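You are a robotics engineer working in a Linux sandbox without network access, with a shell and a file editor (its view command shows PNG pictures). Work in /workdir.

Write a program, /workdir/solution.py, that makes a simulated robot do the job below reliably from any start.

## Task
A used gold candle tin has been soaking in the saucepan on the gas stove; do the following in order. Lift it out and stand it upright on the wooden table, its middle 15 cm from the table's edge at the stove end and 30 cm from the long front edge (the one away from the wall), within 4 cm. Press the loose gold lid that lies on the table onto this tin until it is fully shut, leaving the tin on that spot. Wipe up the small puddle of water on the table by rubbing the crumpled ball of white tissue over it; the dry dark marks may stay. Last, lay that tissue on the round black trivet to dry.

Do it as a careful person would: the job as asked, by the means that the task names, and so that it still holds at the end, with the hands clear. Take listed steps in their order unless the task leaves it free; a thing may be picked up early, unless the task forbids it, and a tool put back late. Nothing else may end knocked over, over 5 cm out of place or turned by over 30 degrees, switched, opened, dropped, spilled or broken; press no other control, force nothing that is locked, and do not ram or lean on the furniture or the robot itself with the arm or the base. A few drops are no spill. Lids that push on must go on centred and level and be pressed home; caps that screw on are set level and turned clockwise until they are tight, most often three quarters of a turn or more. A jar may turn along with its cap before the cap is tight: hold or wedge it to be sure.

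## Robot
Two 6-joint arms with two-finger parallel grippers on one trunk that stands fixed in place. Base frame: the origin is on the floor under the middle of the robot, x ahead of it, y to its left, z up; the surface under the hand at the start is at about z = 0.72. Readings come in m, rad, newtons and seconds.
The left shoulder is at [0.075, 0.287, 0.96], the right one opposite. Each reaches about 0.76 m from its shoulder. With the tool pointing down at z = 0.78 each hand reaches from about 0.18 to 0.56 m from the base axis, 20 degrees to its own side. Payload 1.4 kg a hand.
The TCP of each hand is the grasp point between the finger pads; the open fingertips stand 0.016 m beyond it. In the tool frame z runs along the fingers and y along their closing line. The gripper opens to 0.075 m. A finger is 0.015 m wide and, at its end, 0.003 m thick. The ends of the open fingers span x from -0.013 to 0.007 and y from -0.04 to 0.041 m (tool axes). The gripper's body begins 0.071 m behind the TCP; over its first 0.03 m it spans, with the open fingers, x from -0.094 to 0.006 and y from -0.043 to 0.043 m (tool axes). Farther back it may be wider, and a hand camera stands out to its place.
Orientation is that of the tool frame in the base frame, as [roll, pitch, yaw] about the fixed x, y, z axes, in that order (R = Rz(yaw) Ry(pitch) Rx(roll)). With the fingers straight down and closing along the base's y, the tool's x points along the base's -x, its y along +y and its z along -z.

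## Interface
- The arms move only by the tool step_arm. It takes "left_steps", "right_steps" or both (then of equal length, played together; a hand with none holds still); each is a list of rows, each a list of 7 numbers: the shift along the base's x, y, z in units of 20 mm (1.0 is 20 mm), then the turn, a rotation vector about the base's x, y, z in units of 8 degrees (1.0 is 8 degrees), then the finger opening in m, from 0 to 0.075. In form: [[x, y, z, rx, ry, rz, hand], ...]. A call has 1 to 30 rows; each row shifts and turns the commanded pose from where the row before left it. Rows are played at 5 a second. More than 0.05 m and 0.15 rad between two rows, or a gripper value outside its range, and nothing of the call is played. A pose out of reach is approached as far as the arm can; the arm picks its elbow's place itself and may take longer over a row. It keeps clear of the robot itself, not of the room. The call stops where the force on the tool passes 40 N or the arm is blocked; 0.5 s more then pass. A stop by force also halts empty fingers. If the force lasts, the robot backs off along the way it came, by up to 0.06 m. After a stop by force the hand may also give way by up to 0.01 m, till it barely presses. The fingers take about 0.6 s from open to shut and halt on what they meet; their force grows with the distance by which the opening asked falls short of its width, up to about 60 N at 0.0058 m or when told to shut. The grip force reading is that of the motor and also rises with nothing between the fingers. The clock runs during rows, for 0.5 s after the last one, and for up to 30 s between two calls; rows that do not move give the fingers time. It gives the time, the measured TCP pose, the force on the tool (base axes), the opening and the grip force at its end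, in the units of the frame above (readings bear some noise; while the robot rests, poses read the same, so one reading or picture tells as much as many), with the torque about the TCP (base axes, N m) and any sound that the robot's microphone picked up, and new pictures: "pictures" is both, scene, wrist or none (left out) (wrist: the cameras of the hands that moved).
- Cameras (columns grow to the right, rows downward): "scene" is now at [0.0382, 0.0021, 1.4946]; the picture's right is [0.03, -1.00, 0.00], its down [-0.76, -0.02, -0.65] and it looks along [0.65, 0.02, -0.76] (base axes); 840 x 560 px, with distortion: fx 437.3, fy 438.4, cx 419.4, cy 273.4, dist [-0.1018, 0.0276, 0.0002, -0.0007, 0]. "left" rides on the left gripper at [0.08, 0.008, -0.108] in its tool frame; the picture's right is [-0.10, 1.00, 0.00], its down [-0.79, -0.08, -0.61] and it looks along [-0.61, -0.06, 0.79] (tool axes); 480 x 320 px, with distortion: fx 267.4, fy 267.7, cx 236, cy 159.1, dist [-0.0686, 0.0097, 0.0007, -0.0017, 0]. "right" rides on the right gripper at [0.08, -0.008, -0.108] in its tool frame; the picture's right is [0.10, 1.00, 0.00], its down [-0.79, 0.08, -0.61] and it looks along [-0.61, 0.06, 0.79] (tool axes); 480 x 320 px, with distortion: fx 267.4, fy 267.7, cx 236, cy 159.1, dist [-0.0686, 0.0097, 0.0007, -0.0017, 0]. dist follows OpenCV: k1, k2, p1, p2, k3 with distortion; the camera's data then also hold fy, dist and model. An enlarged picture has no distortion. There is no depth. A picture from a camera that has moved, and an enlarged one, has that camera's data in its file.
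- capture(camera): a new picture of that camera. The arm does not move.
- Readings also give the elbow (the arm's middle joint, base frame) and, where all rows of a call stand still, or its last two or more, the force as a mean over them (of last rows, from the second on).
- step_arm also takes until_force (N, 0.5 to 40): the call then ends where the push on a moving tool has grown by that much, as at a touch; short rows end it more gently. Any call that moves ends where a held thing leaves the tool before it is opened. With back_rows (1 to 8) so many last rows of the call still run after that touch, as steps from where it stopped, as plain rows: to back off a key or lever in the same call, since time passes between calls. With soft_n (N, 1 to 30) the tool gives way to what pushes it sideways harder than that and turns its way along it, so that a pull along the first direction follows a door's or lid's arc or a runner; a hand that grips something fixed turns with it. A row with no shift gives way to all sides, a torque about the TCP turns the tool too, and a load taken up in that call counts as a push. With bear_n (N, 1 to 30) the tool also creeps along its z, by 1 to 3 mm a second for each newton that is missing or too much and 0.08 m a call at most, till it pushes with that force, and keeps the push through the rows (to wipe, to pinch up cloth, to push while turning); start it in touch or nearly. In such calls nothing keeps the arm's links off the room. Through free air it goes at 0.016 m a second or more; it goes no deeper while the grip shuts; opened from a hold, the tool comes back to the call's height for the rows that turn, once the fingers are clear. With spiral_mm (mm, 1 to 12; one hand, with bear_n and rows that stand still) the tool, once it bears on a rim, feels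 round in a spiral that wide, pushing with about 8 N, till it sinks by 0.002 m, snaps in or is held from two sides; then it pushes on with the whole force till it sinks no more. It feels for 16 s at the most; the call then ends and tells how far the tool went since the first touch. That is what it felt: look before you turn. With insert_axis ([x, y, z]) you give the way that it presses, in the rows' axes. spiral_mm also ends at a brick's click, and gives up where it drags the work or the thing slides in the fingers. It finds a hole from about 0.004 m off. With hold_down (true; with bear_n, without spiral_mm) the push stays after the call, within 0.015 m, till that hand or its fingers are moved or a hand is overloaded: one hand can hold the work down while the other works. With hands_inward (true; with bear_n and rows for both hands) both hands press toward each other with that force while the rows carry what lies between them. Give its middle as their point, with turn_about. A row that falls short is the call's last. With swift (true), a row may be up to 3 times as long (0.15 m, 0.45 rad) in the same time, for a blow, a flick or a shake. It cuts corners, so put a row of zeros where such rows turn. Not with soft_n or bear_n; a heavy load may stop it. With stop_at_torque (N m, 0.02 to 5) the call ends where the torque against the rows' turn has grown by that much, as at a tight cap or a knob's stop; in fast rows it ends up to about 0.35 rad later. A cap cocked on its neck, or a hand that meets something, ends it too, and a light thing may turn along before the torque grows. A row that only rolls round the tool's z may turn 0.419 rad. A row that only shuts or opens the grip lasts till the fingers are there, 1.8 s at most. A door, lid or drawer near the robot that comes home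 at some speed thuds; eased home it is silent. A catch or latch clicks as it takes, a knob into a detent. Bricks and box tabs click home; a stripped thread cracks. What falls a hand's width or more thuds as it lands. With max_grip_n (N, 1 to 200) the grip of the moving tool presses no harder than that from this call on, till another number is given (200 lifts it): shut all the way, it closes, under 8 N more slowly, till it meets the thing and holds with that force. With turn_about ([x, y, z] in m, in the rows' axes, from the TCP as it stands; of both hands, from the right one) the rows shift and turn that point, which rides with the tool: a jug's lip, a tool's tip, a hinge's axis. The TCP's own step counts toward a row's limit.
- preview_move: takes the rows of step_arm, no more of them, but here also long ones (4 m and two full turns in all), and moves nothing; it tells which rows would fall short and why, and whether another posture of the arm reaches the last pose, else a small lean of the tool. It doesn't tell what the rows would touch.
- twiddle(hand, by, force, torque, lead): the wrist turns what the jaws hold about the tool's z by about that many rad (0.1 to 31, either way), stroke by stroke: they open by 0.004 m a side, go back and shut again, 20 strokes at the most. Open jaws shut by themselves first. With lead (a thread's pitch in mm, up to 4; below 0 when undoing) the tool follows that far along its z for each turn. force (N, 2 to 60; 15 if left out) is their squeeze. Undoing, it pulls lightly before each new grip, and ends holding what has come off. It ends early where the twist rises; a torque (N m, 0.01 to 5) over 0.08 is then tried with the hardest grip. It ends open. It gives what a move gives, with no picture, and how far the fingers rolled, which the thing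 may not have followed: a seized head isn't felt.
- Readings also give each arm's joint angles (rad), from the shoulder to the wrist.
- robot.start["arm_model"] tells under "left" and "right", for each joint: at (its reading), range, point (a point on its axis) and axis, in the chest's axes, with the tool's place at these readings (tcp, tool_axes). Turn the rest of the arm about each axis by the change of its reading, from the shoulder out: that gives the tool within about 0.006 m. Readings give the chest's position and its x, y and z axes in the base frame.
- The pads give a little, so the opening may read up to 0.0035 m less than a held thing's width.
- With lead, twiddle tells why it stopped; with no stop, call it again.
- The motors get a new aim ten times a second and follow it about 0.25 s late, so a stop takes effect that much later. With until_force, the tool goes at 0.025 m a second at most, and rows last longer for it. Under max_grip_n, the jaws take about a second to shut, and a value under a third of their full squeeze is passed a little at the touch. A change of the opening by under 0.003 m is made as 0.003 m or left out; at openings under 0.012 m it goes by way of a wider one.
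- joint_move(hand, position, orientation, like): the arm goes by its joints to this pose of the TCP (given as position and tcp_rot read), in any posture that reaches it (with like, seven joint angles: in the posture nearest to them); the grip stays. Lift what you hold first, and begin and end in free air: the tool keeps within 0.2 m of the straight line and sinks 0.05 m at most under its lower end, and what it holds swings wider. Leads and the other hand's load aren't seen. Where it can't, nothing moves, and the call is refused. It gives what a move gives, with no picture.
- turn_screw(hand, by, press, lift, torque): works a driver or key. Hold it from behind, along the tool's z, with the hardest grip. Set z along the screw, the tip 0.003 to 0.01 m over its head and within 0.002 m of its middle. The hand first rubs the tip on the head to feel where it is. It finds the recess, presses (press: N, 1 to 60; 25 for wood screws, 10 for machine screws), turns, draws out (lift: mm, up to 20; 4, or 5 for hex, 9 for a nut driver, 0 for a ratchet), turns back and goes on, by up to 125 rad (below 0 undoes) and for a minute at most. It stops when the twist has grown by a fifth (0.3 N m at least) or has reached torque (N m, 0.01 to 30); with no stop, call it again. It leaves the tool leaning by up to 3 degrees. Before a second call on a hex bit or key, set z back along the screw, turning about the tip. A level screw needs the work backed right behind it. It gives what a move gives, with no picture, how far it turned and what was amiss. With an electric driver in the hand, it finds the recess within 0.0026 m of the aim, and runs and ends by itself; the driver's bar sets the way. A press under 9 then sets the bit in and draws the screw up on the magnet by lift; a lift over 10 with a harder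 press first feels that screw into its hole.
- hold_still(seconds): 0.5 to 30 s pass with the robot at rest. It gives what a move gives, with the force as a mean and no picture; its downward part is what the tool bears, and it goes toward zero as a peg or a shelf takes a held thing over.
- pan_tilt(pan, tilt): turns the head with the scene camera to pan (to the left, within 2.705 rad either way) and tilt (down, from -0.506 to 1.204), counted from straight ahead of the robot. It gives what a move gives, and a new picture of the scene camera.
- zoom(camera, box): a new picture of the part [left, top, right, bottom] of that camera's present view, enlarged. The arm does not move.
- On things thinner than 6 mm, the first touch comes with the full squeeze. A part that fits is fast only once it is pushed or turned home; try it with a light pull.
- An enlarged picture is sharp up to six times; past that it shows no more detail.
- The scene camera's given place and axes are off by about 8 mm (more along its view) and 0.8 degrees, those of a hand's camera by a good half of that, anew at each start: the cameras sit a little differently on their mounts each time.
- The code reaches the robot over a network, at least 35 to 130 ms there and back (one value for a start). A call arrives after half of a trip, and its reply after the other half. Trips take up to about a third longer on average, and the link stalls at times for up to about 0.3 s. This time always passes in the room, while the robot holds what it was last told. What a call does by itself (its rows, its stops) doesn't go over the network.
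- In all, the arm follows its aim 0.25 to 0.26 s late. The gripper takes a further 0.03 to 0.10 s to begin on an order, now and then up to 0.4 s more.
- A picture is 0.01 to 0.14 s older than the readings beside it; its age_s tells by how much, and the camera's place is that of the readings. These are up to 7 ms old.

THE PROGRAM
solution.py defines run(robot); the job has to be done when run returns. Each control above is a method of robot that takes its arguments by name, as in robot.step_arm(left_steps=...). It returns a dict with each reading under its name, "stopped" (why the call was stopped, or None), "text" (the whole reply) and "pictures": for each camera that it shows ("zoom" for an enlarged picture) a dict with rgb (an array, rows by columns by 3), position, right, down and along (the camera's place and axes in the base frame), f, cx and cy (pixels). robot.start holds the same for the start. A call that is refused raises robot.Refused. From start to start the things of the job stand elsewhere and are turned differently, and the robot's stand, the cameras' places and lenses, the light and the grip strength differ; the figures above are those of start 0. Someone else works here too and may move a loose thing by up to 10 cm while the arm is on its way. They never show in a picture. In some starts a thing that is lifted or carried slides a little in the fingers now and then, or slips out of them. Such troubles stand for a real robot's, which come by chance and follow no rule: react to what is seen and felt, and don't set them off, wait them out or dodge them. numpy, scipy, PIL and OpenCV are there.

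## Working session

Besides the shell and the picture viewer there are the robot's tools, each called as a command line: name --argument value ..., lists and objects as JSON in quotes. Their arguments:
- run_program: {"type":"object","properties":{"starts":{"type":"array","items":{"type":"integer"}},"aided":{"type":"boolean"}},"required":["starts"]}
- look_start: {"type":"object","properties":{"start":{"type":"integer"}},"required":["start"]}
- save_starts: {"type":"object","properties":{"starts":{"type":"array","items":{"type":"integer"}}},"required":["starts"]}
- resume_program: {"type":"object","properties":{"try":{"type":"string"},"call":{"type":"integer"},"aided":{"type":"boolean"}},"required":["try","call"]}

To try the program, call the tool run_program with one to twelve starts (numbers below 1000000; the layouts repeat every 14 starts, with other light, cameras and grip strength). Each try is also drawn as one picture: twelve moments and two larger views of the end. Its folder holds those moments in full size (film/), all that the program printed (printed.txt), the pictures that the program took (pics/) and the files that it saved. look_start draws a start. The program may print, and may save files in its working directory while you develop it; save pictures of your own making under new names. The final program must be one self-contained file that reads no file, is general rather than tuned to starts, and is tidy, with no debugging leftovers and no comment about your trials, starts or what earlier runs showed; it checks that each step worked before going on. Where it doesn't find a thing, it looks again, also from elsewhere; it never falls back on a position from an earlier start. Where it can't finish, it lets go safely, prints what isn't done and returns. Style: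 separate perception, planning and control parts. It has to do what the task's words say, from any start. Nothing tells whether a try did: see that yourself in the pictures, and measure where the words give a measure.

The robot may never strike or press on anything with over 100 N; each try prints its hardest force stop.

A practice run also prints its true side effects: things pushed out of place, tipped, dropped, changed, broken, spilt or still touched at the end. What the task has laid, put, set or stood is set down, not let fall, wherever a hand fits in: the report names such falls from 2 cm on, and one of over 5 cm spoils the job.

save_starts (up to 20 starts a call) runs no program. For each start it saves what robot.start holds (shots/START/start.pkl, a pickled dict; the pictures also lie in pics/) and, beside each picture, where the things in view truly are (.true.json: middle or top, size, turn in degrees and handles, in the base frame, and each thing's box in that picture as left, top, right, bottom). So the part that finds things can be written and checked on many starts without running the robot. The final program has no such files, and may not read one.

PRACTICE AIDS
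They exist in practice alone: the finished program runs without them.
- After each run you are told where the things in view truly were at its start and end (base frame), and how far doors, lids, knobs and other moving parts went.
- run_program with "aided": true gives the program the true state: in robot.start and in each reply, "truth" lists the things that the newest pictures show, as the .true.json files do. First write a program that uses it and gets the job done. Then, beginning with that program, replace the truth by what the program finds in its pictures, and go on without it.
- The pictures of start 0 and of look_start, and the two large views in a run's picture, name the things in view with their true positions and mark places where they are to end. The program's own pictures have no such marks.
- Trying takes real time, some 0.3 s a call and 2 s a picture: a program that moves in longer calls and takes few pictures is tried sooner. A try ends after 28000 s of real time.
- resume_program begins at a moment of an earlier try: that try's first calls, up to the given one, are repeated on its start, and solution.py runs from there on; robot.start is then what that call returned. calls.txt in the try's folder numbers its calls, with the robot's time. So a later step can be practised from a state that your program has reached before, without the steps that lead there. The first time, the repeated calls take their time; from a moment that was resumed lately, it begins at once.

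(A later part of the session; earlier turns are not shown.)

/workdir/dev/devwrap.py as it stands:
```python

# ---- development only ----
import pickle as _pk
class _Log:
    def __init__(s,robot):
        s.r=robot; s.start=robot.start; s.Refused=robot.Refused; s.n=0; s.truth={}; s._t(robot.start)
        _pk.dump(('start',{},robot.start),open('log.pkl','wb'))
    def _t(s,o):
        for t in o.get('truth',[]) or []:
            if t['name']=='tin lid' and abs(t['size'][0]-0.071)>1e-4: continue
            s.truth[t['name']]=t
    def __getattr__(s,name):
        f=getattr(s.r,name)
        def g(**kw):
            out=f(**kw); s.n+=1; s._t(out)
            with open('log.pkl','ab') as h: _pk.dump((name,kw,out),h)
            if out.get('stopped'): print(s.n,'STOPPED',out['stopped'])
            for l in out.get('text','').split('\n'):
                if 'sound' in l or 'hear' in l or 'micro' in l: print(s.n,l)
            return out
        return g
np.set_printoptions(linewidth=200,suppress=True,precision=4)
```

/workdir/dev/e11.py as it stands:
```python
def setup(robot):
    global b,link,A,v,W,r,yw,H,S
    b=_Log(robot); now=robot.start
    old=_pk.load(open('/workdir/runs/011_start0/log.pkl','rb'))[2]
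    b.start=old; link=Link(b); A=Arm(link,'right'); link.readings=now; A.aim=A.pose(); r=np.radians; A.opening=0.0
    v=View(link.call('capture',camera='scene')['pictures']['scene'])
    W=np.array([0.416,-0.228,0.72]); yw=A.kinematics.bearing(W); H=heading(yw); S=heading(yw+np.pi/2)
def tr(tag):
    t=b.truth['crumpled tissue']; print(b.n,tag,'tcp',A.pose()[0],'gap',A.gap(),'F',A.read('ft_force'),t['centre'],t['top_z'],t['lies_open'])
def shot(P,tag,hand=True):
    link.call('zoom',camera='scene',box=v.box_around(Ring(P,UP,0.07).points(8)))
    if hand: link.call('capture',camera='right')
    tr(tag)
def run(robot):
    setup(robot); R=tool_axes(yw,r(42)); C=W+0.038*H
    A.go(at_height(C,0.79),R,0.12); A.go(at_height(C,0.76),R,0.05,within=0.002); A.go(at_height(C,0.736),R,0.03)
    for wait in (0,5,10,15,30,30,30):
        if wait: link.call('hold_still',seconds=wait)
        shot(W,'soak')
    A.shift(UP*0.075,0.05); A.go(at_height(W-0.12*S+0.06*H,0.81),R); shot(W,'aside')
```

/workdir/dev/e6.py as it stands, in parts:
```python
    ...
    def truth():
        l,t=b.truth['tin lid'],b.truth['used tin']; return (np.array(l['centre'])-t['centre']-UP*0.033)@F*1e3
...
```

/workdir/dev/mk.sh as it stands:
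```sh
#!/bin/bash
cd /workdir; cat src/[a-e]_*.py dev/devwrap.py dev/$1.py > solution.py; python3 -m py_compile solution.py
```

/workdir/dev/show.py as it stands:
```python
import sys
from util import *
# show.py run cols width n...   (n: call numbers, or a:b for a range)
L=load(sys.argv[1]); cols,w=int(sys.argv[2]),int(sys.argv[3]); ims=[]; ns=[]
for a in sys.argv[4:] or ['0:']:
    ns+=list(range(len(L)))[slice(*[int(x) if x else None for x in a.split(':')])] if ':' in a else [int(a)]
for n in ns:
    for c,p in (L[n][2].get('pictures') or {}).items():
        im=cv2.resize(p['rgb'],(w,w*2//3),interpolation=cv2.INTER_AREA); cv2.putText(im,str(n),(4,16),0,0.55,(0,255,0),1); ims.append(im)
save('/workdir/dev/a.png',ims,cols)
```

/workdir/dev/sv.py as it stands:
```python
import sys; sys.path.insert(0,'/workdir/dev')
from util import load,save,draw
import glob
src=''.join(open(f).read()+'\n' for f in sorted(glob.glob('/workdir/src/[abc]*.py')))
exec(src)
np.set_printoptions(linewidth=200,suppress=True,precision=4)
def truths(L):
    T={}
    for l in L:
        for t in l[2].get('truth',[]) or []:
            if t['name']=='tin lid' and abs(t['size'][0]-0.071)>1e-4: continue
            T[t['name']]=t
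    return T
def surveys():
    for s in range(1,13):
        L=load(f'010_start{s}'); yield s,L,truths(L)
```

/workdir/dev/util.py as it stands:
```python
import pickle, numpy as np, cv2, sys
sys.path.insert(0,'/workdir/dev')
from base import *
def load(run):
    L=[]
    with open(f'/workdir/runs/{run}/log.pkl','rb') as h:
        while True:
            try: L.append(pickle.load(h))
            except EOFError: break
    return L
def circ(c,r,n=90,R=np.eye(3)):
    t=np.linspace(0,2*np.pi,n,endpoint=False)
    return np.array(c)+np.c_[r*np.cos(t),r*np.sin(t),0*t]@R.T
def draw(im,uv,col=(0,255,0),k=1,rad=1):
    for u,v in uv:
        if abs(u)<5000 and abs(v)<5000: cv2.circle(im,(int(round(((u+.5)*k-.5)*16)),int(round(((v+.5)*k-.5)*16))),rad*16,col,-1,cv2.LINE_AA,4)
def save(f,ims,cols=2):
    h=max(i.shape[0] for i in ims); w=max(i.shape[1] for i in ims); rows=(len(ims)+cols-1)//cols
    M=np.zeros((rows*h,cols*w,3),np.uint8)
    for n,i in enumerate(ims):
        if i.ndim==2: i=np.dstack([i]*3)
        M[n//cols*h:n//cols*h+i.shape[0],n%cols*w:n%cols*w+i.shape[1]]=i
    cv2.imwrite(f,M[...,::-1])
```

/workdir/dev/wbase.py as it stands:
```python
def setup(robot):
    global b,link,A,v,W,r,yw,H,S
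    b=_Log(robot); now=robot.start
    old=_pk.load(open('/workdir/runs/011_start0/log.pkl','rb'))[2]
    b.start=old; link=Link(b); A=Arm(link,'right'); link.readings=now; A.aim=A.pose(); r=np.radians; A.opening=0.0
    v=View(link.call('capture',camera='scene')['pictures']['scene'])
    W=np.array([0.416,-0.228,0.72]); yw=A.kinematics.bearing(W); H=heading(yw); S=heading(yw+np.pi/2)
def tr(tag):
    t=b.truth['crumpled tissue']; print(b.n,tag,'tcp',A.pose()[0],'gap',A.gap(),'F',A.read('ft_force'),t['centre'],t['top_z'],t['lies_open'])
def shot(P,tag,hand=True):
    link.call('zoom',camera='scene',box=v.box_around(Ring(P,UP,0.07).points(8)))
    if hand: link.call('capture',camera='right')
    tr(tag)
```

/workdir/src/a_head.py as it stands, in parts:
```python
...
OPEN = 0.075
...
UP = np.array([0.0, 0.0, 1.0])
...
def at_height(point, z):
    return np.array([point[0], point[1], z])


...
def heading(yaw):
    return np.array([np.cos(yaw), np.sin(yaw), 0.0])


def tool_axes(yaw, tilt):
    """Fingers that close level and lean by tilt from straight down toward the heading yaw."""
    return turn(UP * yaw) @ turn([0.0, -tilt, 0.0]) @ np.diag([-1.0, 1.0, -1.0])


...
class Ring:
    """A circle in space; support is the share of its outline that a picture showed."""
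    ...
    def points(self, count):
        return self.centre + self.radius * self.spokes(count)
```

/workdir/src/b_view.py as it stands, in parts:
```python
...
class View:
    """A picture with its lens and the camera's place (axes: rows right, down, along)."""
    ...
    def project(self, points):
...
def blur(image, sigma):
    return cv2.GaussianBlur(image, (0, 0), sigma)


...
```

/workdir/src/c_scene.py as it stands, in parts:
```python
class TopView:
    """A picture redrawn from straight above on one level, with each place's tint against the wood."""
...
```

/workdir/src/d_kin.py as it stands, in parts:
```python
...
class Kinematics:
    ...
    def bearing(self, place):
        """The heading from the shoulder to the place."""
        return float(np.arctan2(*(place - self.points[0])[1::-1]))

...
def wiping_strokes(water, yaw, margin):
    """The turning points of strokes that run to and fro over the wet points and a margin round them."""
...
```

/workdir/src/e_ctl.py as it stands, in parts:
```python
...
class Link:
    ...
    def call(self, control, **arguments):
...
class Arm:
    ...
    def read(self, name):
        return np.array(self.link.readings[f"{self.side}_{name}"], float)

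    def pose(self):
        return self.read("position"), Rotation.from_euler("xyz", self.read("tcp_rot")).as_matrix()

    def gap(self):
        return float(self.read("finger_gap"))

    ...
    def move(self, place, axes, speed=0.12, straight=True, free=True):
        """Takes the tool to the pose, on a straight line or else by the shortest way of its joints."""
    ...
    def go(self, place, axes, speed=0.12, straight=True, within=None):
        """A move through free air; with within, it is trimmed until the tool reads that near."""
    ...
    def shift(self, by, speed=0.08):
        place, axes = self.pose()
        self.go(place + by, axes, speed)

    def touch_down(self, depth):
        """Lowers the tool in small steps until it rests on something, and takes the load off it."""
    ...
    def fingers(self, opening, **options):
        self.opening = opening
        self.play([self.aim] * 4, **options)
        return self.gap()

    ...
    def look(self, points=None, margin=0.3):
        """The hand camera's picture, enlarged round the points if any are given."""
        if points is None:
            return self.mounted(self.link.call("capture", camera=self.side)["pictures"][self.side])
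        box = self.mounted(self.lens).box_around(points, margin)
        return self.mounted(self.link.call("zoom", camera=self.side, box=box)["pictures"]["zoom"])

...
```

View /workdir/dev/a.png

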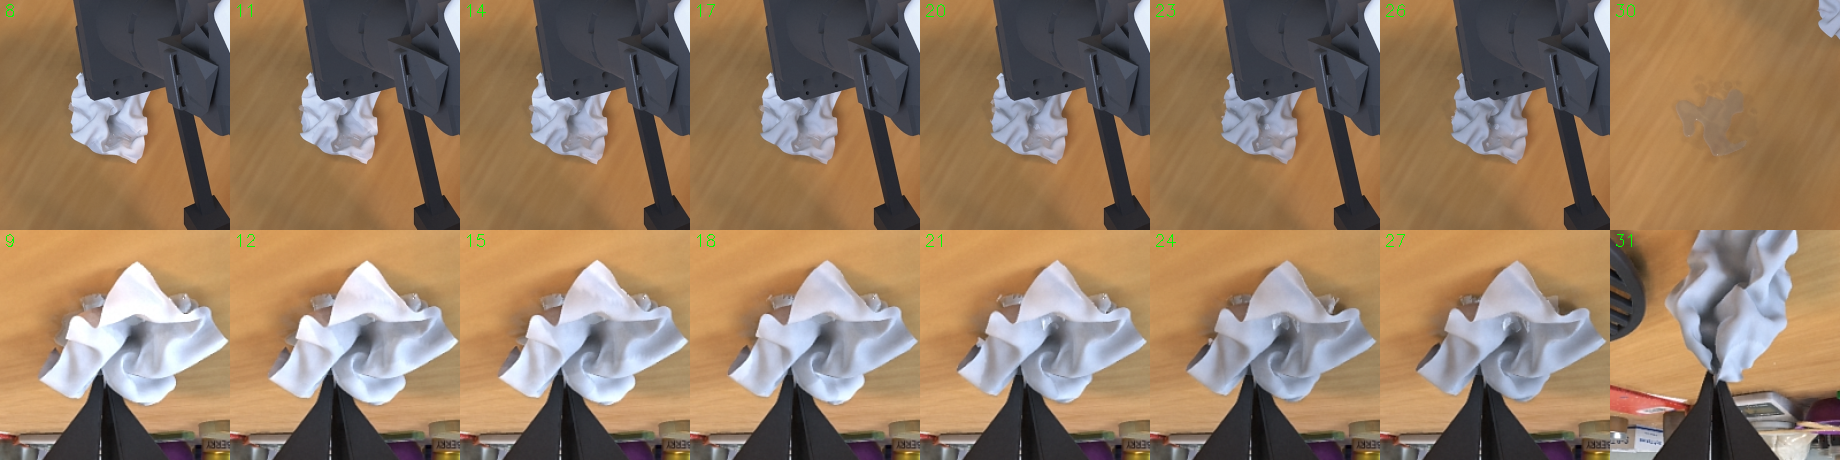

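```bash
cd /workdir/dev; ls ../src ../runs | tr '\n' ' '; python3 -c "
from sv import *
ims=[]
for run,n in (('011_start0',70),('017_start0',30),('014_start0',62)):
    v=View(load(run)[n][2]['pictures']['zoom']); t=TopView(v,np.array([0.416,-0.228,0.72]),0.05,0.00018)
    px=v.project(t.points).astype(np.float32); m=cv2.remap(v.rgb,px[...,0],px[...,1],cv2.INTER_CUBIC)
    m=(m-np.median(m,(0,1)))*3+128; ims.append(np.clip(m,0,255).astype(np.uint8)[::-1,::-1].copy())
save('a.png',ims,3)"
```

```text
../runs: 002_start0 003_start0 004_start0 005_start0 006_start0 007_start0 008_start0 009_start0 010_start1 010_start10 010_start11 010_start12 010_start2 010_start3 010_start4 010_start5 010_start6 010_start7 010_start8 010_start9 011_start0 012_start0 013_start0 014_start0 015_start0 016_start0 017_start0  ../src: a_head.py b_view.py c_scene.py d_kin.py e_ctl.py 
```

View /workdir/dev/a.png

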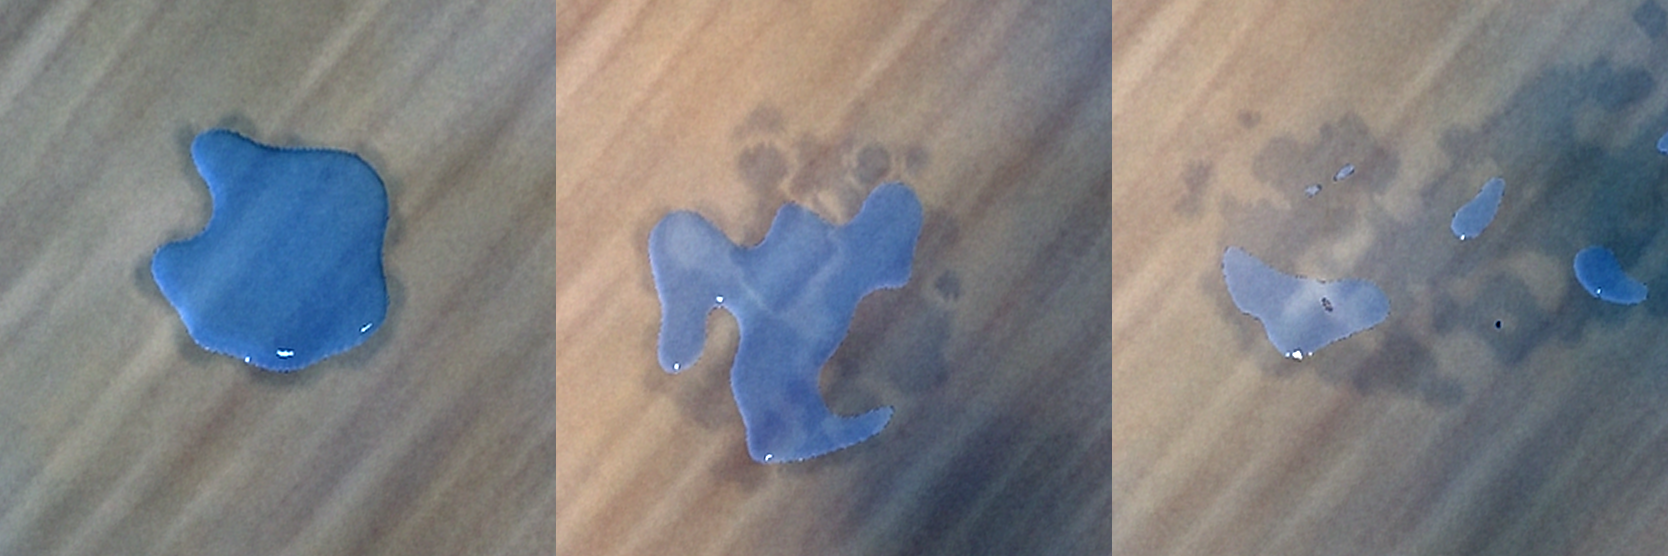

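```bash
cd /workdir/dev; python3 -c "
from sv import *
L=load('017_start0'); names={}
for l in L:
    for t in l[2].get('truth',[]) or []: names[t['name']]=sorted(t)
print(list(names)); print(names['crumpled tissue']); print(L[-3][2]['text'][:900])"; tail -1 ../runs/017_start0/calls.txt; cd ..; (cat dev/wbase.py; cat <<'E'
def run(robot):
    setup(robot); R=tool_axes(yw,r(30)); C=W
    A.fingers(0.0,max_grip_n=4); tr('light grip')
    for k in range(4):
        A.go(at_height(C+0.01*H,0.825),R,0.1); tr('above')
        A.go(at_height(C+0.01*H,0.79),R,0.03); A.go(at_height(C+0.03*H,0.745),R,0.03); shot(W,'down',False)
        if k<2: link.call('hold_still',seconds=30)
        else:
            for a in np.arange(0,4*np.pi,np.pi/2): A.move(at_height(C+0.02*H+0.02*heading(a),0.742),R,0.006)
        A.shift(UP*0.085,0.04); A.go(at_height(W-0.12*S+0.06*H,0.83),R); shot(W,'aside')
E
) > dev/e11.py; dev/mk.sh e11
```

```text
['used tin', 'table middle', 'crumpled tissue', 'lighter', 'lighter button', 'tin lid', 'plastic bowl', 'wooden stick', 'scale power button', 'scale tare button', 'candle tin', 'kitchen scale', 'scale light button', 'bottle cap', 'trivet', 'saucepan', 'oil bottle', 'paper tissue', 'gas knob']
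['centre', 'corners', 'lies_open', 'name', 'own_corners', 'top_z']
time: 177.4
left_position: [0.2616, 0.4787, 0.99]
left_tcp_rot: [3.136, 0.179, -2.789]
left_ft_force: [3.0, 1.6, 1.4]
left_moment: [0.01, 0.06, 0.02]
left_finger_gap: 0.075
left_grip_force: 0.1
left_joint angles: [-0.705, -0.01, 0.0, 1.78, 1.203, 1.513, -0.347]
left_elbow: [0.0729, 0.311, 1.2241]
right_position: [0.4966, -0.3351, 0.8062]
right_tcp_rot: [3.135, 0.718, -2.946]
right_ft_force: [-4.0, 1.2, -0.1]
right_moment: [-0.05, -0.07, -0.03]
right_finger_gap: 0.0015
right_grip_force: 20.6
right_joint angles: [-0.14, 0.471, 0.0, 2.121, -0.138, 1.346, -0.257]
right_elbow: [0.198, -0.319, 1.1951]
right joints allow a turn about the tool's z of: [2.269, -1.745]
chest position: [-0.0001, -0.0, 0.96]
chest axes: [[1.0, 0.0, 0.0], [0.0, 1.0, 0.0], [0.0, 0.0, 1.0]]
head pan, tilt: [-0.099, 1.002]
57 177.6 s capture
```

resume_program --try "017_start0" --call 57 --aided true

```text
start 0: the program ran to its end; ended at 376 s after 52 calls; force stops 0; side effects: tissue wad is still touched; picture: runs/018_start0/film.png
truly, at the start (base frame, m): used tin middle [0.389, 0.233, 0.775], turned -45.0 degrees; table middle top [0.601, -0.177, 0.72], turned -45.0 degrees; crumpled tissue middle [0.658, -0.157, 0.729], its own corners [[0.613, -0.15, 0.726], [0.663, -0.19, 0.72], [0.699, -0.158, 0.72], [0.656, -0.124, 0.721]], 61% lying open; trivet top [0.556, -0.457, 0.738], turned -122.0 degrees; saucepan middle [0.431, 0.176, 0.785], turned -57.0 degrees; tin lid middle [0.58, -0.042, 0.726], turned -45.0 degrees; gas knob middle [0.272, 0.213, 0.644], turned to -0.0 degrees (shut 0.0, open -120.0)
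truly, at the end (base frame, m): used tin middle [0.389, 0.233, 0.775], turned -45.0 degrees; table middle top [0.601, -0.177, 0.72], turned -45.0 degrees; crumpled tissue middle [0.485, -0.335, 0.795], its own corners [[0.49, -0.337, 0.769], [0.499, -0.346, 0.795], [0.491, -0.327, 0.818], [0.481, -0.321, 0.781]], 15% lying open; trivet top [0.556, -0.457, 0.738], turned -122.0 degrees; trivet middle [0.556, -0.457, 0.729], turned -122.0 degrees; tin lid middle [0.58, -0.042, 0.726], turned -45.0 degrees; lighter middle [0.69, -0.062, 0.726], turned -15.0 degrees; saucepan middle [0.431, 0.176, 0.785], turned -57.0 degrees; plastic bowl middle [0.78, -0.033, 0.742], turned -45.0 degrees; wooden stick middle [0.783, -0.025, 0.765], turned -103.0 degrees; tin lid middle [0.701, 0.035, 0.751], turned -43.0 degrees; wooden stick middle [0.835, -0.08, 0.765], turned -63.0 degrees; candle tin middle [0.701, 0.035, 0.738], turned -43.0 degrees; gas knob middle [0.272, 0.213, 0.644], turned to -0.0 degrees (shut 0.0, open -120.0); kitchen scale middle [0.87, -0.136, 0.741], turned -38.0 degrees; paper tissue middle [0.921, -0.334, 0.72], its own corners [[0.86, -0.375, 0.72], [0.958, -0.396, 0.72], [0.981, -0.293, 0.72], [0.883, -0.271, 0.72]], 100% lying open
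truly, parts that move: gas knob turns from 0 (shut) to -120 (open) degrees: -0 at the start, -0 to -0 on the way, -0 at the end; lighter button slides from 0 (shut) to 4 (open) mm: -0 at the start, -0 to -0 on the way, -0 at the end; scale power button slides from 0 (shut) to 1 (open) mm: -0 at the start, -0 to -0 on the way, -0 at the end; scale tare button slides from 0 (shut) to 1 (open) mm: -0 at the start, -0 to -0 on the way, -0 at the end; scale light button slides from 0 (shut) to 1 (open) mm: -0 at the start, -0 to -0 on the way, -0 at the end
2 light grip tcp [ 0.4983 -0.3351  0.8071] gap 0.0017 F [-0.7  0.9  1.8] [0.481, -0.331, 0.765] 0.804 0.24
3 above tcp [ 0.4269 -0.2247  0.8251] gap 0.0017 F [ 2.  -1.  -3.1] [0.41, -0.227, 0.783] 0.823 0.22
6 down tcp [ 0.4483 -0.2208  0.7449] gap 0.0017 F [-2.1 -1.   3.3] [0.417, -0.224, 0.731] 0.743 0.32
11 aside tcp [ 0.4975 -0.3322  0.8296] gap 0.0017 F [-7.8  1.   0.2] [0.481, -0.332, 0.79] 0.828 0.19
12 above tcp [ 0.4251 -0.2268  0.8243] gap 0.0017 F [2.6 0.  0. ] [0.41, -0.23, 0.784] 0.822 0.18
15 down tcp [ 0.4479 -0.2207  0.7459] gap 0.0017 F [-4.1 -1.   2.4] [0.421, -0.225, 0.731] 0.744 0.29
20 aside tcp [ 0.498  -0.3315  0.8303] gap 0.0017 F [-7.6  0.6  0.2] [0.481, -0.332, 0.791] 0.828 0.19
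21 above tcp [ 0.4257 -0.2254  0.8249] gap 0.0017 F [ 6.2  0.7 -2.7] [0.41, -0.231, 0.786] 0.823 0.18
24 down tcp [ 0.4474 -0.2221  0.7462] gap 0.0017 F [-2.   0.1  2.2] [0.421, -0.228, 0.731] 0.744 0.27
36 aside tcp [ 0.4974 -0.3345  0.8296] gap 0.0017 F [-4.2  1.6  0.2] [0.485, -0.337, 0.793] 0.827 0.14
37 above tcp [ 0.4251 -0.2252  0.825 ] gap 0.0017 F [ 1.7  0.1 -0.2] [0.413, -0.23, 0.789] 0.823 0.14
40 down tcp [ 0.4464 -0.2211  0.7446] gap 0.0017 F [-2.5 -0.3  2.1] [0.427, -0.229, 0.731] 0.746 0.22
52 aside tcp [ 0.4973 -0.3331  0.8301] gap 0.0017 F [-7.7  0.7  0.2] [0.485, -0.335, 0.795] 0.828 0.15
```

```bash
cd /workdir/dev; cat > wet.py <<'E'
from sv import *
def wetpic(pic,tag,c=(0.416,-0.228),half=0.07,size=360):
    v=View(pic); pitch=2*half/size; t=TopView(v,np.array([c[0],c[1],0.72]),half,pitch)
    px=v.project(t.points).astype(np.float32); m=cv2.remap(v.rgb,px[...,0],px[...,1],cv2.INTER_LINEAR)
    im=np.clip((m-np.median(m,(0,1)))*3+128,0,255).astype(np.uint8)[::-1,::-1].copy()
    a=((t.tint[...,1]>0.18)&(t.tint[...,1]<0.5)&t.seen).sum()*pitch**2*1e4
    cv2.putText(im,f'{tag} {a:.1f}',(4,16),0,0.55,(255,255,0),1); return im
def wetpics(items,cols=4,**k):
    save('a.png',[wetpic(load(r)[n][2]['pictures']['zoom'],f'{r[:3]}:{n}',**k) for r,n in items],cols)
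E
python3 -c "
from wet import *
wetpics([('017_start0',30)]+[('018_start0',n) for n in (10,19,35,51)],5)"
```

```text
(no output)
```

View /workdir/dev/a.png

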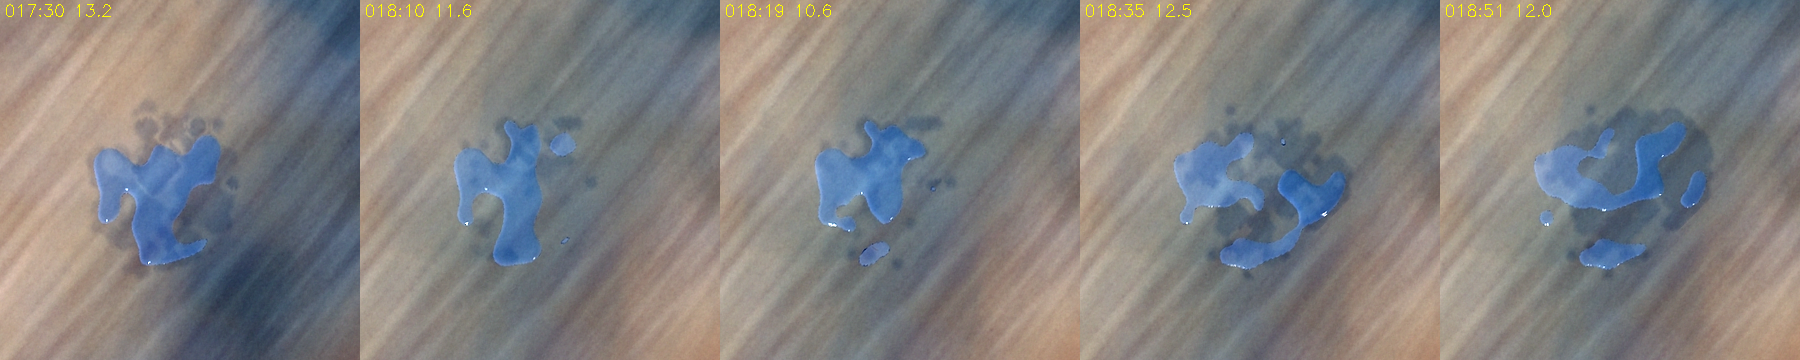

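```bash
cd /workdir; tail -1 runs/018_start0/calls.txt; (cat dev/wbase.py; cat <<'E'
def run(robot):
    setup(robot)
    if A.gap()<0.01:
        T=np.array([0.556,-0.457,0.83]); R=tool_axes(A.kinematics.bearing(T),r(30)); A.go(T,R); A.go(T-UP*0.06,R,0.04); A.fingers(OPEN); A.shift(UP*0.06)
    A.opening=OPEN
    R=tool_axes(yw,r(50))
    A.go(at_height(W+0.045*H,0.80),R,0.12)
    for z in (0.75,0.741):
        A.go(at_height(W+0.045*H,z),R,0.03); hv=A.look(Ring(W,UP,0.032).points(12),0.1); print(A.pose()[0],hv.position,A.read('ft_force'))
E
) > dev/e11.py; dev/mk.sh e11
```

```text
109 376.0 s capture
```

resume_program --try "018_start0" --call 109

```text
start 0: the program ran to its end; ended at 392 s after 10 calls; force stops 0; side effects: none; picture: runs/019_start0/film.png
truly, at the start (base frame, m): used tin middle [0.389, 0.233, 0.775], turned -45.0 degrees; table middle top [0.601, -0.177, 0.72], turned -45.0 degrees; crumpled tissue middle [0.658, -0.157, 0.729], its own corners [[0.613, -0.15, 0.726], [0.663, -0.19, 0.72], [0.699, -0.158, 0.72], [0.656, -0.124, 0.721]], 61% lying open; trivet top [0.556, -0.457, 0.738], turned -122.0 degrees; saucepan middle [0.431, 0.176, 0.785], turned -57.0 degrees; tin lid middle [0.58, -0.042, 0.726], turned -45.0 degrees; gas knob middle [0.272, 0.213, 0.644], turned to -0.0 degrees (shut 0.0, open -120.0)
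truly, at the end (base frame, m): used tin middle [0.389, 0.233, 0.775], turned -45.0 degrees; table middle top [0.601, -0.177, 0.72], turned -45.0 degrees; tin lid middle [0.58, -0.042, 0.726], turned -45.0 degrees; trivet middle [0.556, -0.457, 0.729], turned -122.0 degrees; lighter middle [0.69, -0.062, 0.726], turned -15.0 degrees; tin lid middle [0.701, 0.035, 0.751], turned -43.0 degrees; candle tin middle [0.701, 0.035, 0.738], turned -43.0 degrees; plastic bowl middle [0.78, -0.033, 0.742], turned -45.0 degrees; saucepan middle [0.431, 0.176, 0.785], turned -57.0 degrees; wooden stick middle [0.783, -0.025, 0.765], turned -103.0 degrees; wooden stick middle [0.835, -0.08, 0.765], turned -63.0 degrees; oil bottle middle [0.754, 0.054, 0.749], turned -60.0 degrees; bottle cap middle [0.754, 0.054, 0.772], turned -60.0 degrees; candle tin middle [0.704, 0.103, 0.747], turned -51.0 degrees; tin lid middle [0.704, 0.103, 0.769], turned -51.0 degrees; kitchen scale middle [0.87, -0.136, 0.741], turned -38.0 degrees
truly, parts that move: gas knob turns from 0 (shut) to -120 (open) degrees: -0 at the start, -0 to -0 on the way, -0 at the end; notebook cover turns from 0 (shut) to 178 (open) degrees: -0 at the start, -0 to -0 on the way, -0 at the end
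[ 0.4607 -0.2195  0.7511] [ 0.3309 -0.2535  0.7591] [-1.2 -0.7  1.9]
[ 0.4604 -0.2192  0.7412] [ 0.3306 -0.2532  0.7492] [-2.  -0.7  3.3]
```

resume_program --try "011_start0" --call 13

```text
start 0: the program ran to its end; ended at 29 s after 6 calls; force stops 0; side effects: none; picture: runs/020_start0/film.png
truly, at the start (base frame, m): used tin middle [0.389, 0.233, 0.775], turned -45.0 degrees; table middle top [0.601, -0.177, 0.72], turned -45.0 degrees; crumpled tissue middle [0.658, -0.157, 0.729], its own corners [[0.613, -0.15, 0.726], [0.663, -0.19, 0.72], [0.699, -0.158, 0.72], [0.656, -0.124, 0.721]], 61% lying open; trivet top [0.556, -0.457, 0.738], turned -122.0 degrees; saucepan middle [0.431, 0.176, 0.785], turned -57.0 degrees; tin lid middle [0.58, -0.042, 0.726], turned -45.0 degrees; gas knob middle [0.272, 0.213, 0.644], turned to -0.0 degrees (shut 0.0, open -120.0)
truly, at the end (base frame, m): used tin middle [0.389, 0.233, 0.775], turned -45.0 degrees; table middle top [0.601, -0.177, 0.72], turned -45.0 degrees; crumpled tissue middle [0.658, -0.157, 0.729], its own corners [[0.613, -0.15, 0.726], [0.663, -0.19, 0.72], [0.699, -0.158, 0.72], [0.656, -0.124, 0.721]], 61% lying open; tin lid middle [0.58, -0.042, 0.726], turned -45.0 degrees; trivet middle [0.556, -0.457, 0.729], turned -122.0 degrees; lighter middle [0.69, -0.062, 0.726], turned -15.0 degrees; candle tin middle [0.701, 0.035, 0.738], turned -43.0 degrees; tin lid middle [0.701, 0.035, 0.751], turned -43.0 degrees; plastic bowl middle [0.78, -0.033, 0.742], turned -45.0 degrees; saucepan middle [0.431, 0.176, 0.785], turned -57.0 degrees; wooden stick middle [0.783, -0.025, 0.765], turned -103.0 degrees; oil bottle middle [0.754, 0.054, 0.749], turned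 -60.0 degrees; wooden stick middle [0.835, -0.08, 0.765], turned -63.0 degrees; bottle cap middle [0.754, 0.054, 0.772], turned -60.0 degrees; candle tin middle [0.704, 0.103, 0.747], turned -51.0 degrees; tin lid middle [0.704, 0.103, 0.769], turned -51.0 degrees
truly, parts that move: gas knob turns from 0 (shut) to -120 (open) degrees: -0 at the start, -0 to -0 on the way, -0 at the end
[ 0.4584 -0.2177  0.7428] [ 0.3288 -0.2523  0.7519] [-2.5 -0.4  1.7]
[ 0.4588 -0.2204  0.7376] [ 0.3291 -0.2544  0.7467] [-2.   0.2  2. ]
```

```bash
cd /workdir/dev; python3 -c "
from sv import *
ims=[]
for run in ('020_start0','019_start0'):
    L=load(run); p=L[-1][2]['pictures']['zoom']; print(p['f'])
    m=cv2.resize(p['rgb'][60:260,::1].astype(np.float32),None,fx=3,fy=3,interpolation=cv2.INTER_CUBIC)[::-1,::-1]
    ims.append(np.clip((m-np.median(m,(0,1)))*2+128,0,255).astype(np.uint8))
save('a.png',ims,1)"
```

```text
580.4
564.0
```

View /workdir/dev/a.png

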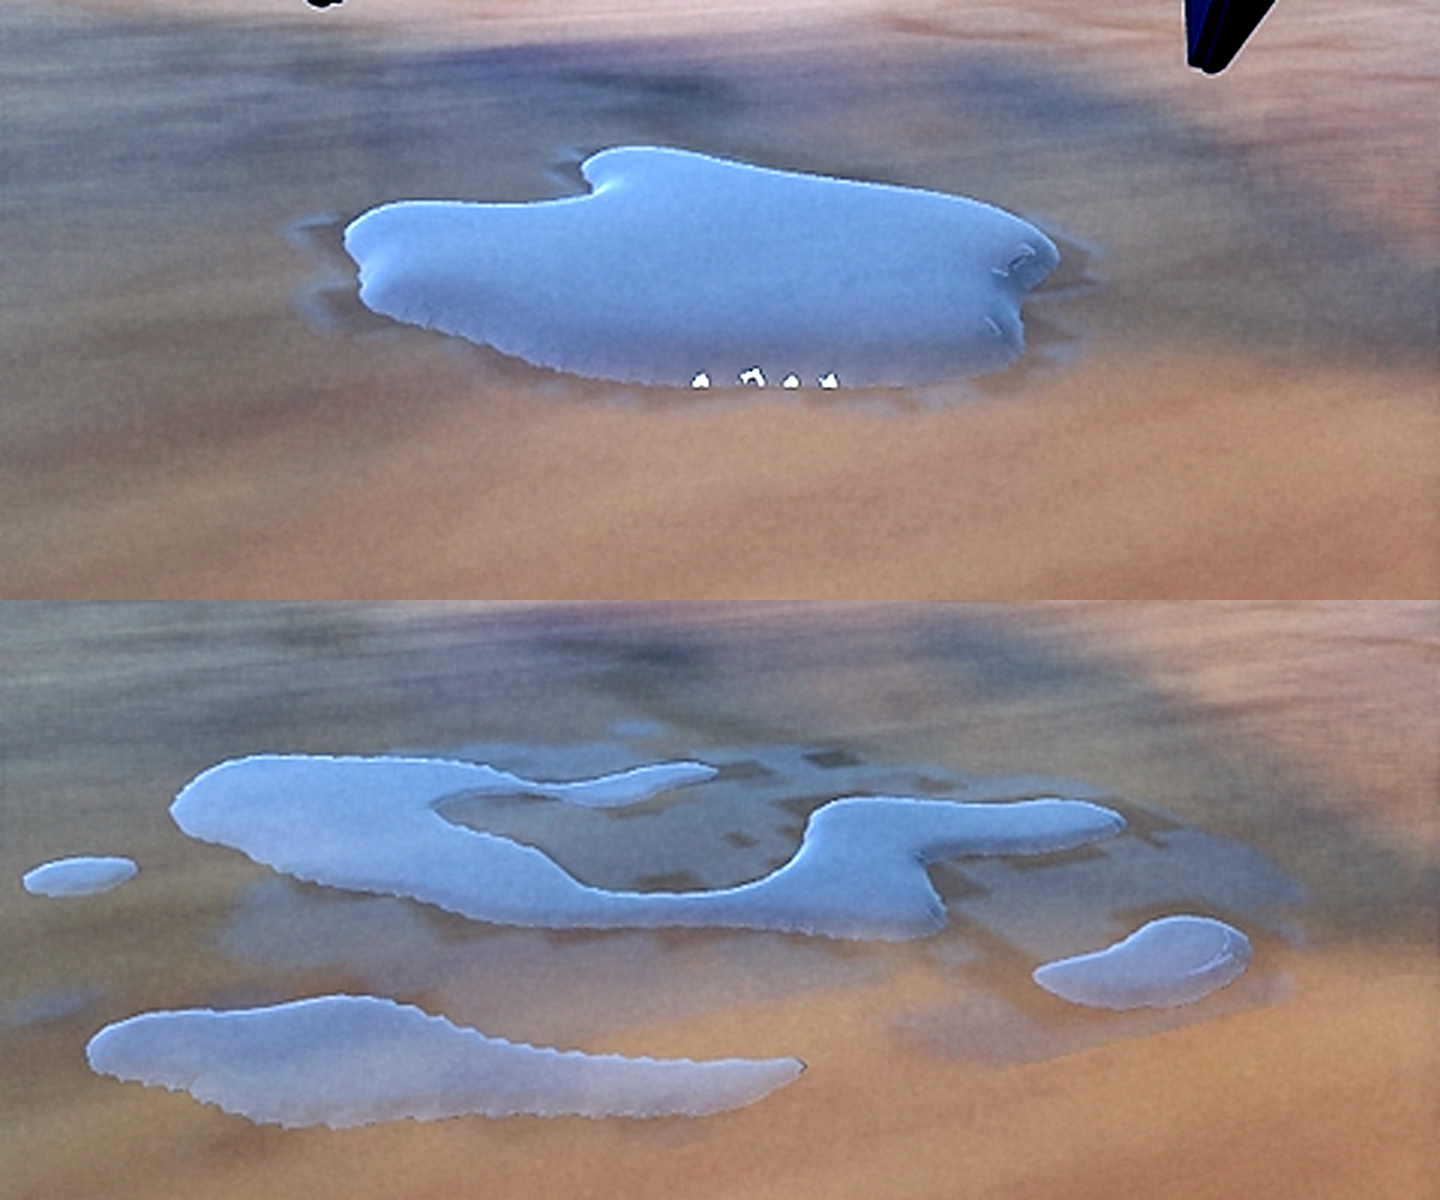

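```bash
cd /workdir/dev; python3 -c "
from sv import *
L=load('017_start0'); Z=[L[n][2]['pictures']['zoom']['rgb'].astype(np.float32) for n in (8,11,14,17,20,23,26)]
import matplotlib
" 2>&1 | tail -1; python3 -c "
from sv import *
L=load('017_start0'); Z=[L[n][2]['pictures']['zoom']['rgb'].astype(np.float32) for n in (8,11,14,17,20,23,26)]
ims=[cv2.resize(z[170:400,300:530],(300,300)).astype(np.uint8) for z in (Z[0],Z[-1])]
for z in Z[1::2]+Z[-1:]:
    g=z[450:,:200].mean()/Z[0][450:,:200].mean(); q=blur(z.mean(-1),3)/blur(Z[0].mean(-1),3)/g
    ims.append(cv2.applyColorMap(np.clip((cv2.resize(q[170:400,300:530],(300,300))-0.75)/0.4*255,0,255).astype(np.uint8),cv2.COLORMAP_JET)[...,::-1])
for p in ((345,250),(360,320),(420,330),(450,350),(470,290),(420,270)):
    print(p,[round(float(z[p[1]-6:p[1]+6,p[0]-6:p[0]+6].mean()/z[450:,:200].mean()),3) for z in Z])
save('a.png',ims,6)"
```

```text
ModuleNotFoundError: No module named 'matplotlib'
(345, 250) [1.805, 1.802, 1.799, 1.643, 1.442, 1.37, 1.37]
(360, 320) [1.783, 1.67, 1.625, 1.513, 1.505, 1.427, 1.426]
(420, 330) [1.245, 1.223, 1.234, 1.231, 1.222, 1.139, 1.138]
(450, 350) [1.652, 1.482, 1.338, 1.356, 1.342, 1.304, 1.313]
(470, 290) [1.622, 1.586, 1.473, 1.338, 1.283, 1.178, 1.176]
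(420, 270) [1.584, 1.463, 1.333, 1.293, 1.258, 1.19, 1.204]
```

View /workdir/dev/a.png

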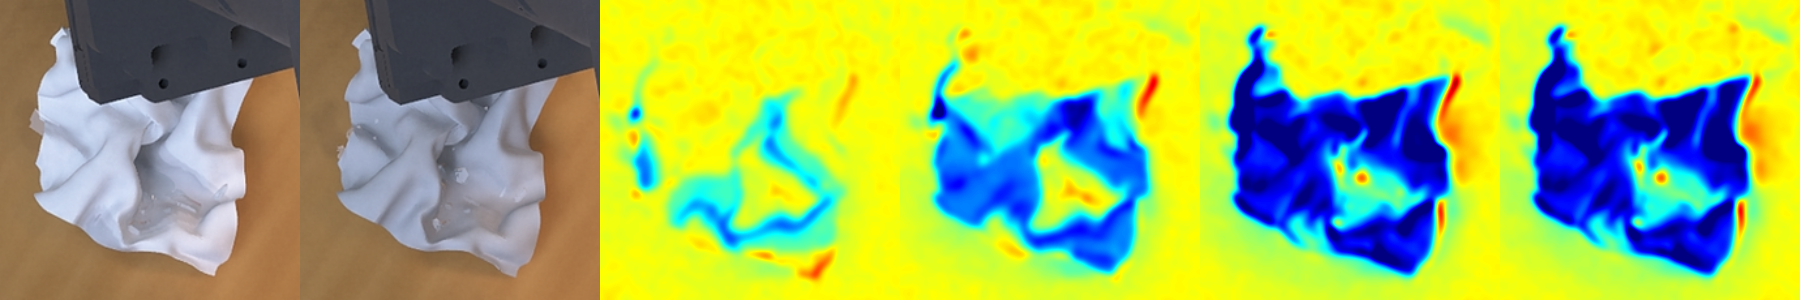

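```bash
cd /workdir; (cat dev/wbase.py; cat <<'E'
def run(robot):
    setup(robot); R=tool_axes(r(0),r(15)); D=np.array([0.40,-0.36,0.72])
    def aside(P,t):
        A.shift(UP*0.07,0.04); A.go(np.array([0.52,-0.42,0.82]),R); shot(P,t)
    A.go(at_height(D,0.83),R); A.go(at_height(D,0.75),R,0.04); A.fingers(OPEN); aside(D,'laid')
    c=np.array(b.truth['crumpled tissue']['centre'])
    A.go(at_height(c,0.79),R); A.go(at_height(c,0.75),R,0.04); A.touch_down(0.03); A.fingers(0.0,max_grip_n=60); link.call('hold_still',seconds=5); shot(D,'squeezed')
    A.shift(UP*0.03,0.03); link.call('hold_still',seconds=10); shot(D,'hang'); aside(D,'after')
    A.fingers(0.0,max_grip_n=5)
    R=tool_axes(yw,r(15))
    for k in range(2):
        pts=wiping_strokes(Ring(W,UP,0.03).points(8),yw,0.015)[::-1]
        A.go(at_height(pts[0],0.79),R); A.go(at_height(pts[0],0.75),R,0.04); A.touch_down(0.03); z=A.pose()[0][2]
        for p in pts[1:]: A.move(at_height(p,z+0.001),R,0.03)
        aside(W,'wiped')
E
) > dev/e11.py; dev/mk.sh e11
```

```text
(no output)
```

resume_program --try "018_start0" --call 109 --aided true

```text
start 0: the program ran to its end; ended at 564 s after 92 calls; force stops 0; side effects: tissue wad is still touched; picture: runs/021_start0/film.png
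truly, at the start (base frame, m): used tin middle [0.389, 0.233, 0.775], turned -45.0 degrees; table middle top [0.601, -0.177, 0.72], turned -45.0 degrees; crumpled tissue middle [0.658, -0.157, 0.729], its own corners [[0.613, -0.15, 0.726], [0.663, -0.19, 0.72], [0.699, -0.158, 0.72], [0.656, -0.124, 0.721]], 61% lying open; trivet top [0.556, -0.457, 0.738], turned -122.0 degrees; saucepan middle [0.431, 0.176, 0.785], turned -57.0 degrees; tin lid middle [0.58, -0.042, 0.726], turned -45.0 degrees; gas knob middle [0.272, 0.213, 0.644], turned to -0.0 degrees (shut 0.0, open -120.0)
truly, at the end (base frame, m): used tin middle [0.389, 0.233, 0.775], turned -45.0 degrees; table middle top [0.601, -0.177, 0.72], turned -45.0 degrees; crumpled tissue middle [0.515, -0.416, 0.816], its own corners [[0.516, -0.416, 0.807], [0.528, -0.414, 0.808], [0.523, -0.415, 0.815], [0.508, -0.412, 0.818]], 8% lying open; trivet top [0.556, -0.457, 0.738], turned -122.0 degrees; trivet middle [0.556, -0.457, 0.729], turned -122.0 degrees; saucepan middle [0.431, 0.176, 0.785], turned -57.0 degrees; tin lid middle [0.58, -0.042, 0.726], turned -45.0 degrees; probe thermometer middle [0.847, -0.704, 0.728], turned -44.0 degrees; lighter middle [0.69, -0.062, 0.726], turned -15.0 degrees; paper tissue middle [0.921, -0.334, 0.72], its own corners [[0.86, -0.375, 0.72], [0.958, -0.396, 0.72], [0.981, -0.293, 0.72], [0.883, -0.271, 0.72]], 100% lying open; notebook cover middle [0.939, -0.39, 0.726], turned to -0.0 degrees (shut 0.0, open 178.0); notebook middle [0.939, -0.39, 0.723], turned -30.0 degrees; gas knob middle [0.272, 0.213, 0.644], turned to -0.0 degrees (shut 0.0, open -120.0)
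truly, parts that move: gas knob turns from 0 (shut) to -120 (open) degrees: -0 at the start, -0 to -0 on the way, -0 at the end; notebook cover turns from 0 (shut) to 178 (open) degrees: -0 at the start, -0 to -0 on the way, -0 at the end; scale power button slides from 0 (shut) to 1 (open) mm: -0 at the start, -0 to -0 on the way, -0 at the end; scale tare button slides from 0 (shut) to 1 (open) mm: -0 at the start, -0 to -0 on the way, -0 at the end; scale light button slides from 0 (shut) to 1 (open) mm: -0 at the start, -0 to -0 on the way, -0 at the end
8 laid tcp [ 0.521  -0.4193  0.82  ] gap 0.0747 F [-9.9  3.  -0.8] [0.383, -0.373, 0.73] 0.747 0.16
20 squeezed tcp [ 0.3829 -0.3738  0.7359] gap 0.0027 F [-0.5  0.6  1.3] [0.379, -0.371, 0.73] 0.745 0.08
24 hang tcp [ 0.384  -0.3737  0.7656] gap 0.0027 F [ 0.5 -0.7 -1.9] [0.38, -0.371, 0.76] 0.774 0.07
28 after tcp [ 0.519  -0.4192  0.8214] gap 0.0027 F [-8.5  2.9 -0.5] [0.515, -0.416, 0.815] 0.83 0.07
60 wiped tcp [ 0.5212 -0.4164  0.8215] gap 0.003 F [-12.2   3.4   0. ] [0.517, -0.414, 0.816] 0.831 0.08
92 wiped tcp [ 0.5192 -0.418   0.8224] gap 0.003 F [-10.7   3.5   0. ] [0.515, -0.416, 0.816] 0.831 0.08
```

```bash
cd /workdir/dev; python3 show.py 021_start0 4 420 2:
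```

```text
(no output)
```

View /workdir/dev/a.png

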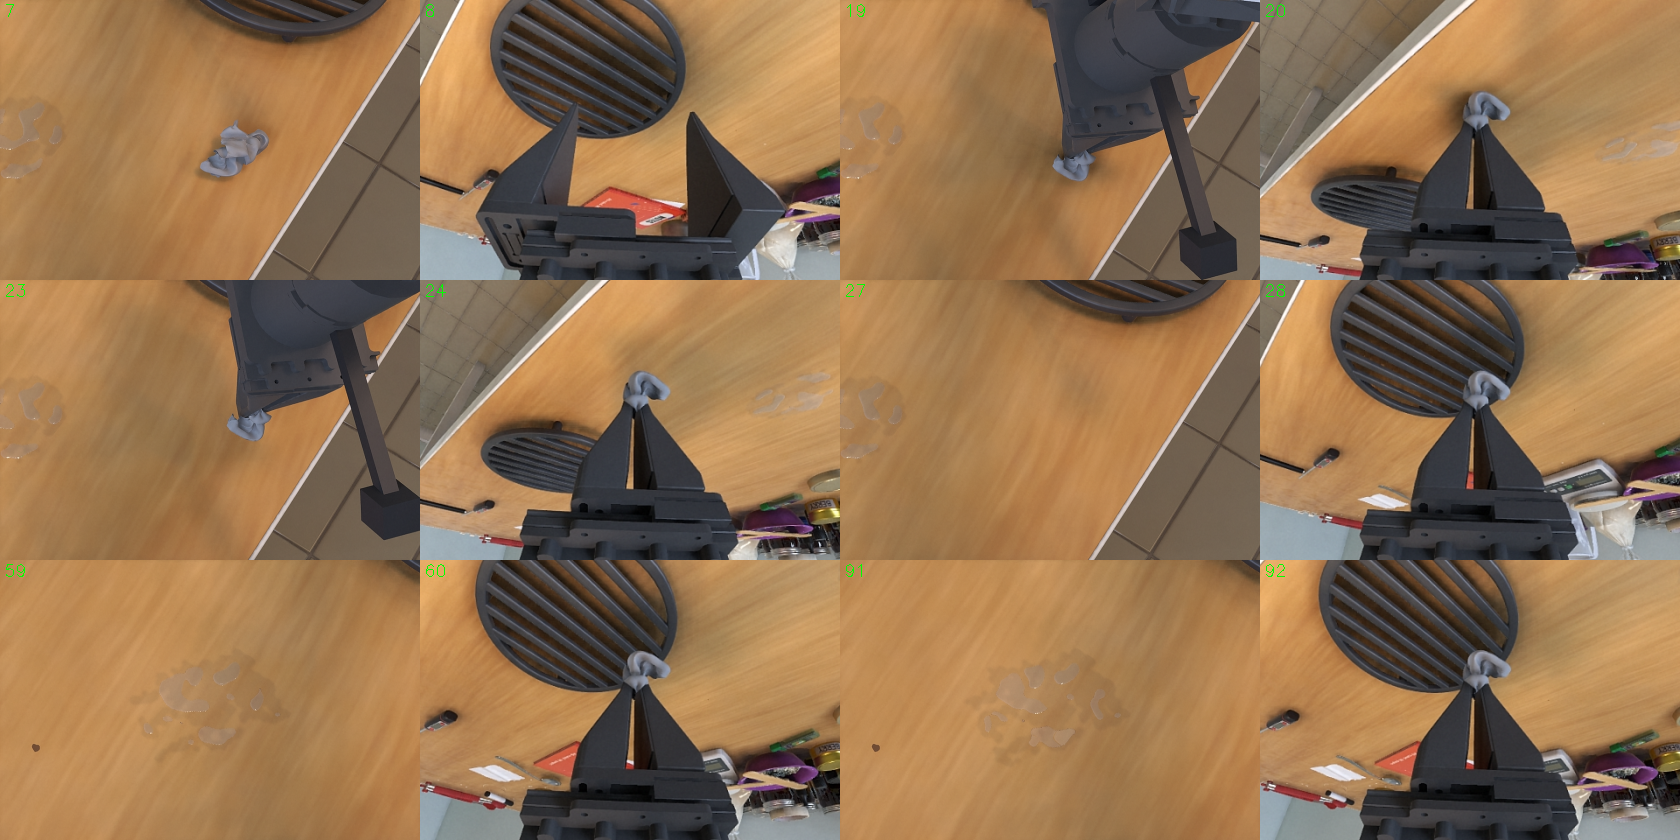

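```bash
cd /workdir; tail -1 runs/021_start0/calls.txt; (cat dev/wbase.py; cat <<'E'
def run(robot):
    setup(robot); R=tool_axes(yw,r(15))
    for k in range(3):
        for i in range(3): link.call('hold_still',seconds=30)
        shot(W,'waited',False)
    for k in range(3):
        pts=wiping_strokes(Ring(W,UP,0.04).points(8),yw+(np.pi/2 if k==1 else 0),0.02)[::-1]
        A.go(at_height(pts[0],0.79),R); A.go(at_height(pts[0],0.75),R,0.04); A.touch_down(0.03); z=A.pose()[0][2]
        for p in pts[1:]: A.move(at_height(p,z+0.001),R,0.12)
        A.shift(UP*0.07,0.04); A.go(np.array([0.52,-0.42,0.82]),R); shot(W,'wiped',False)
    link.call('hold_still',seconds=30); link.call('hold_still',seconds=30); shot(W,'waited',False)
E
) > dev/e11.py; dev/mk.sh e11
```

```text
201 564.5 s capture
```

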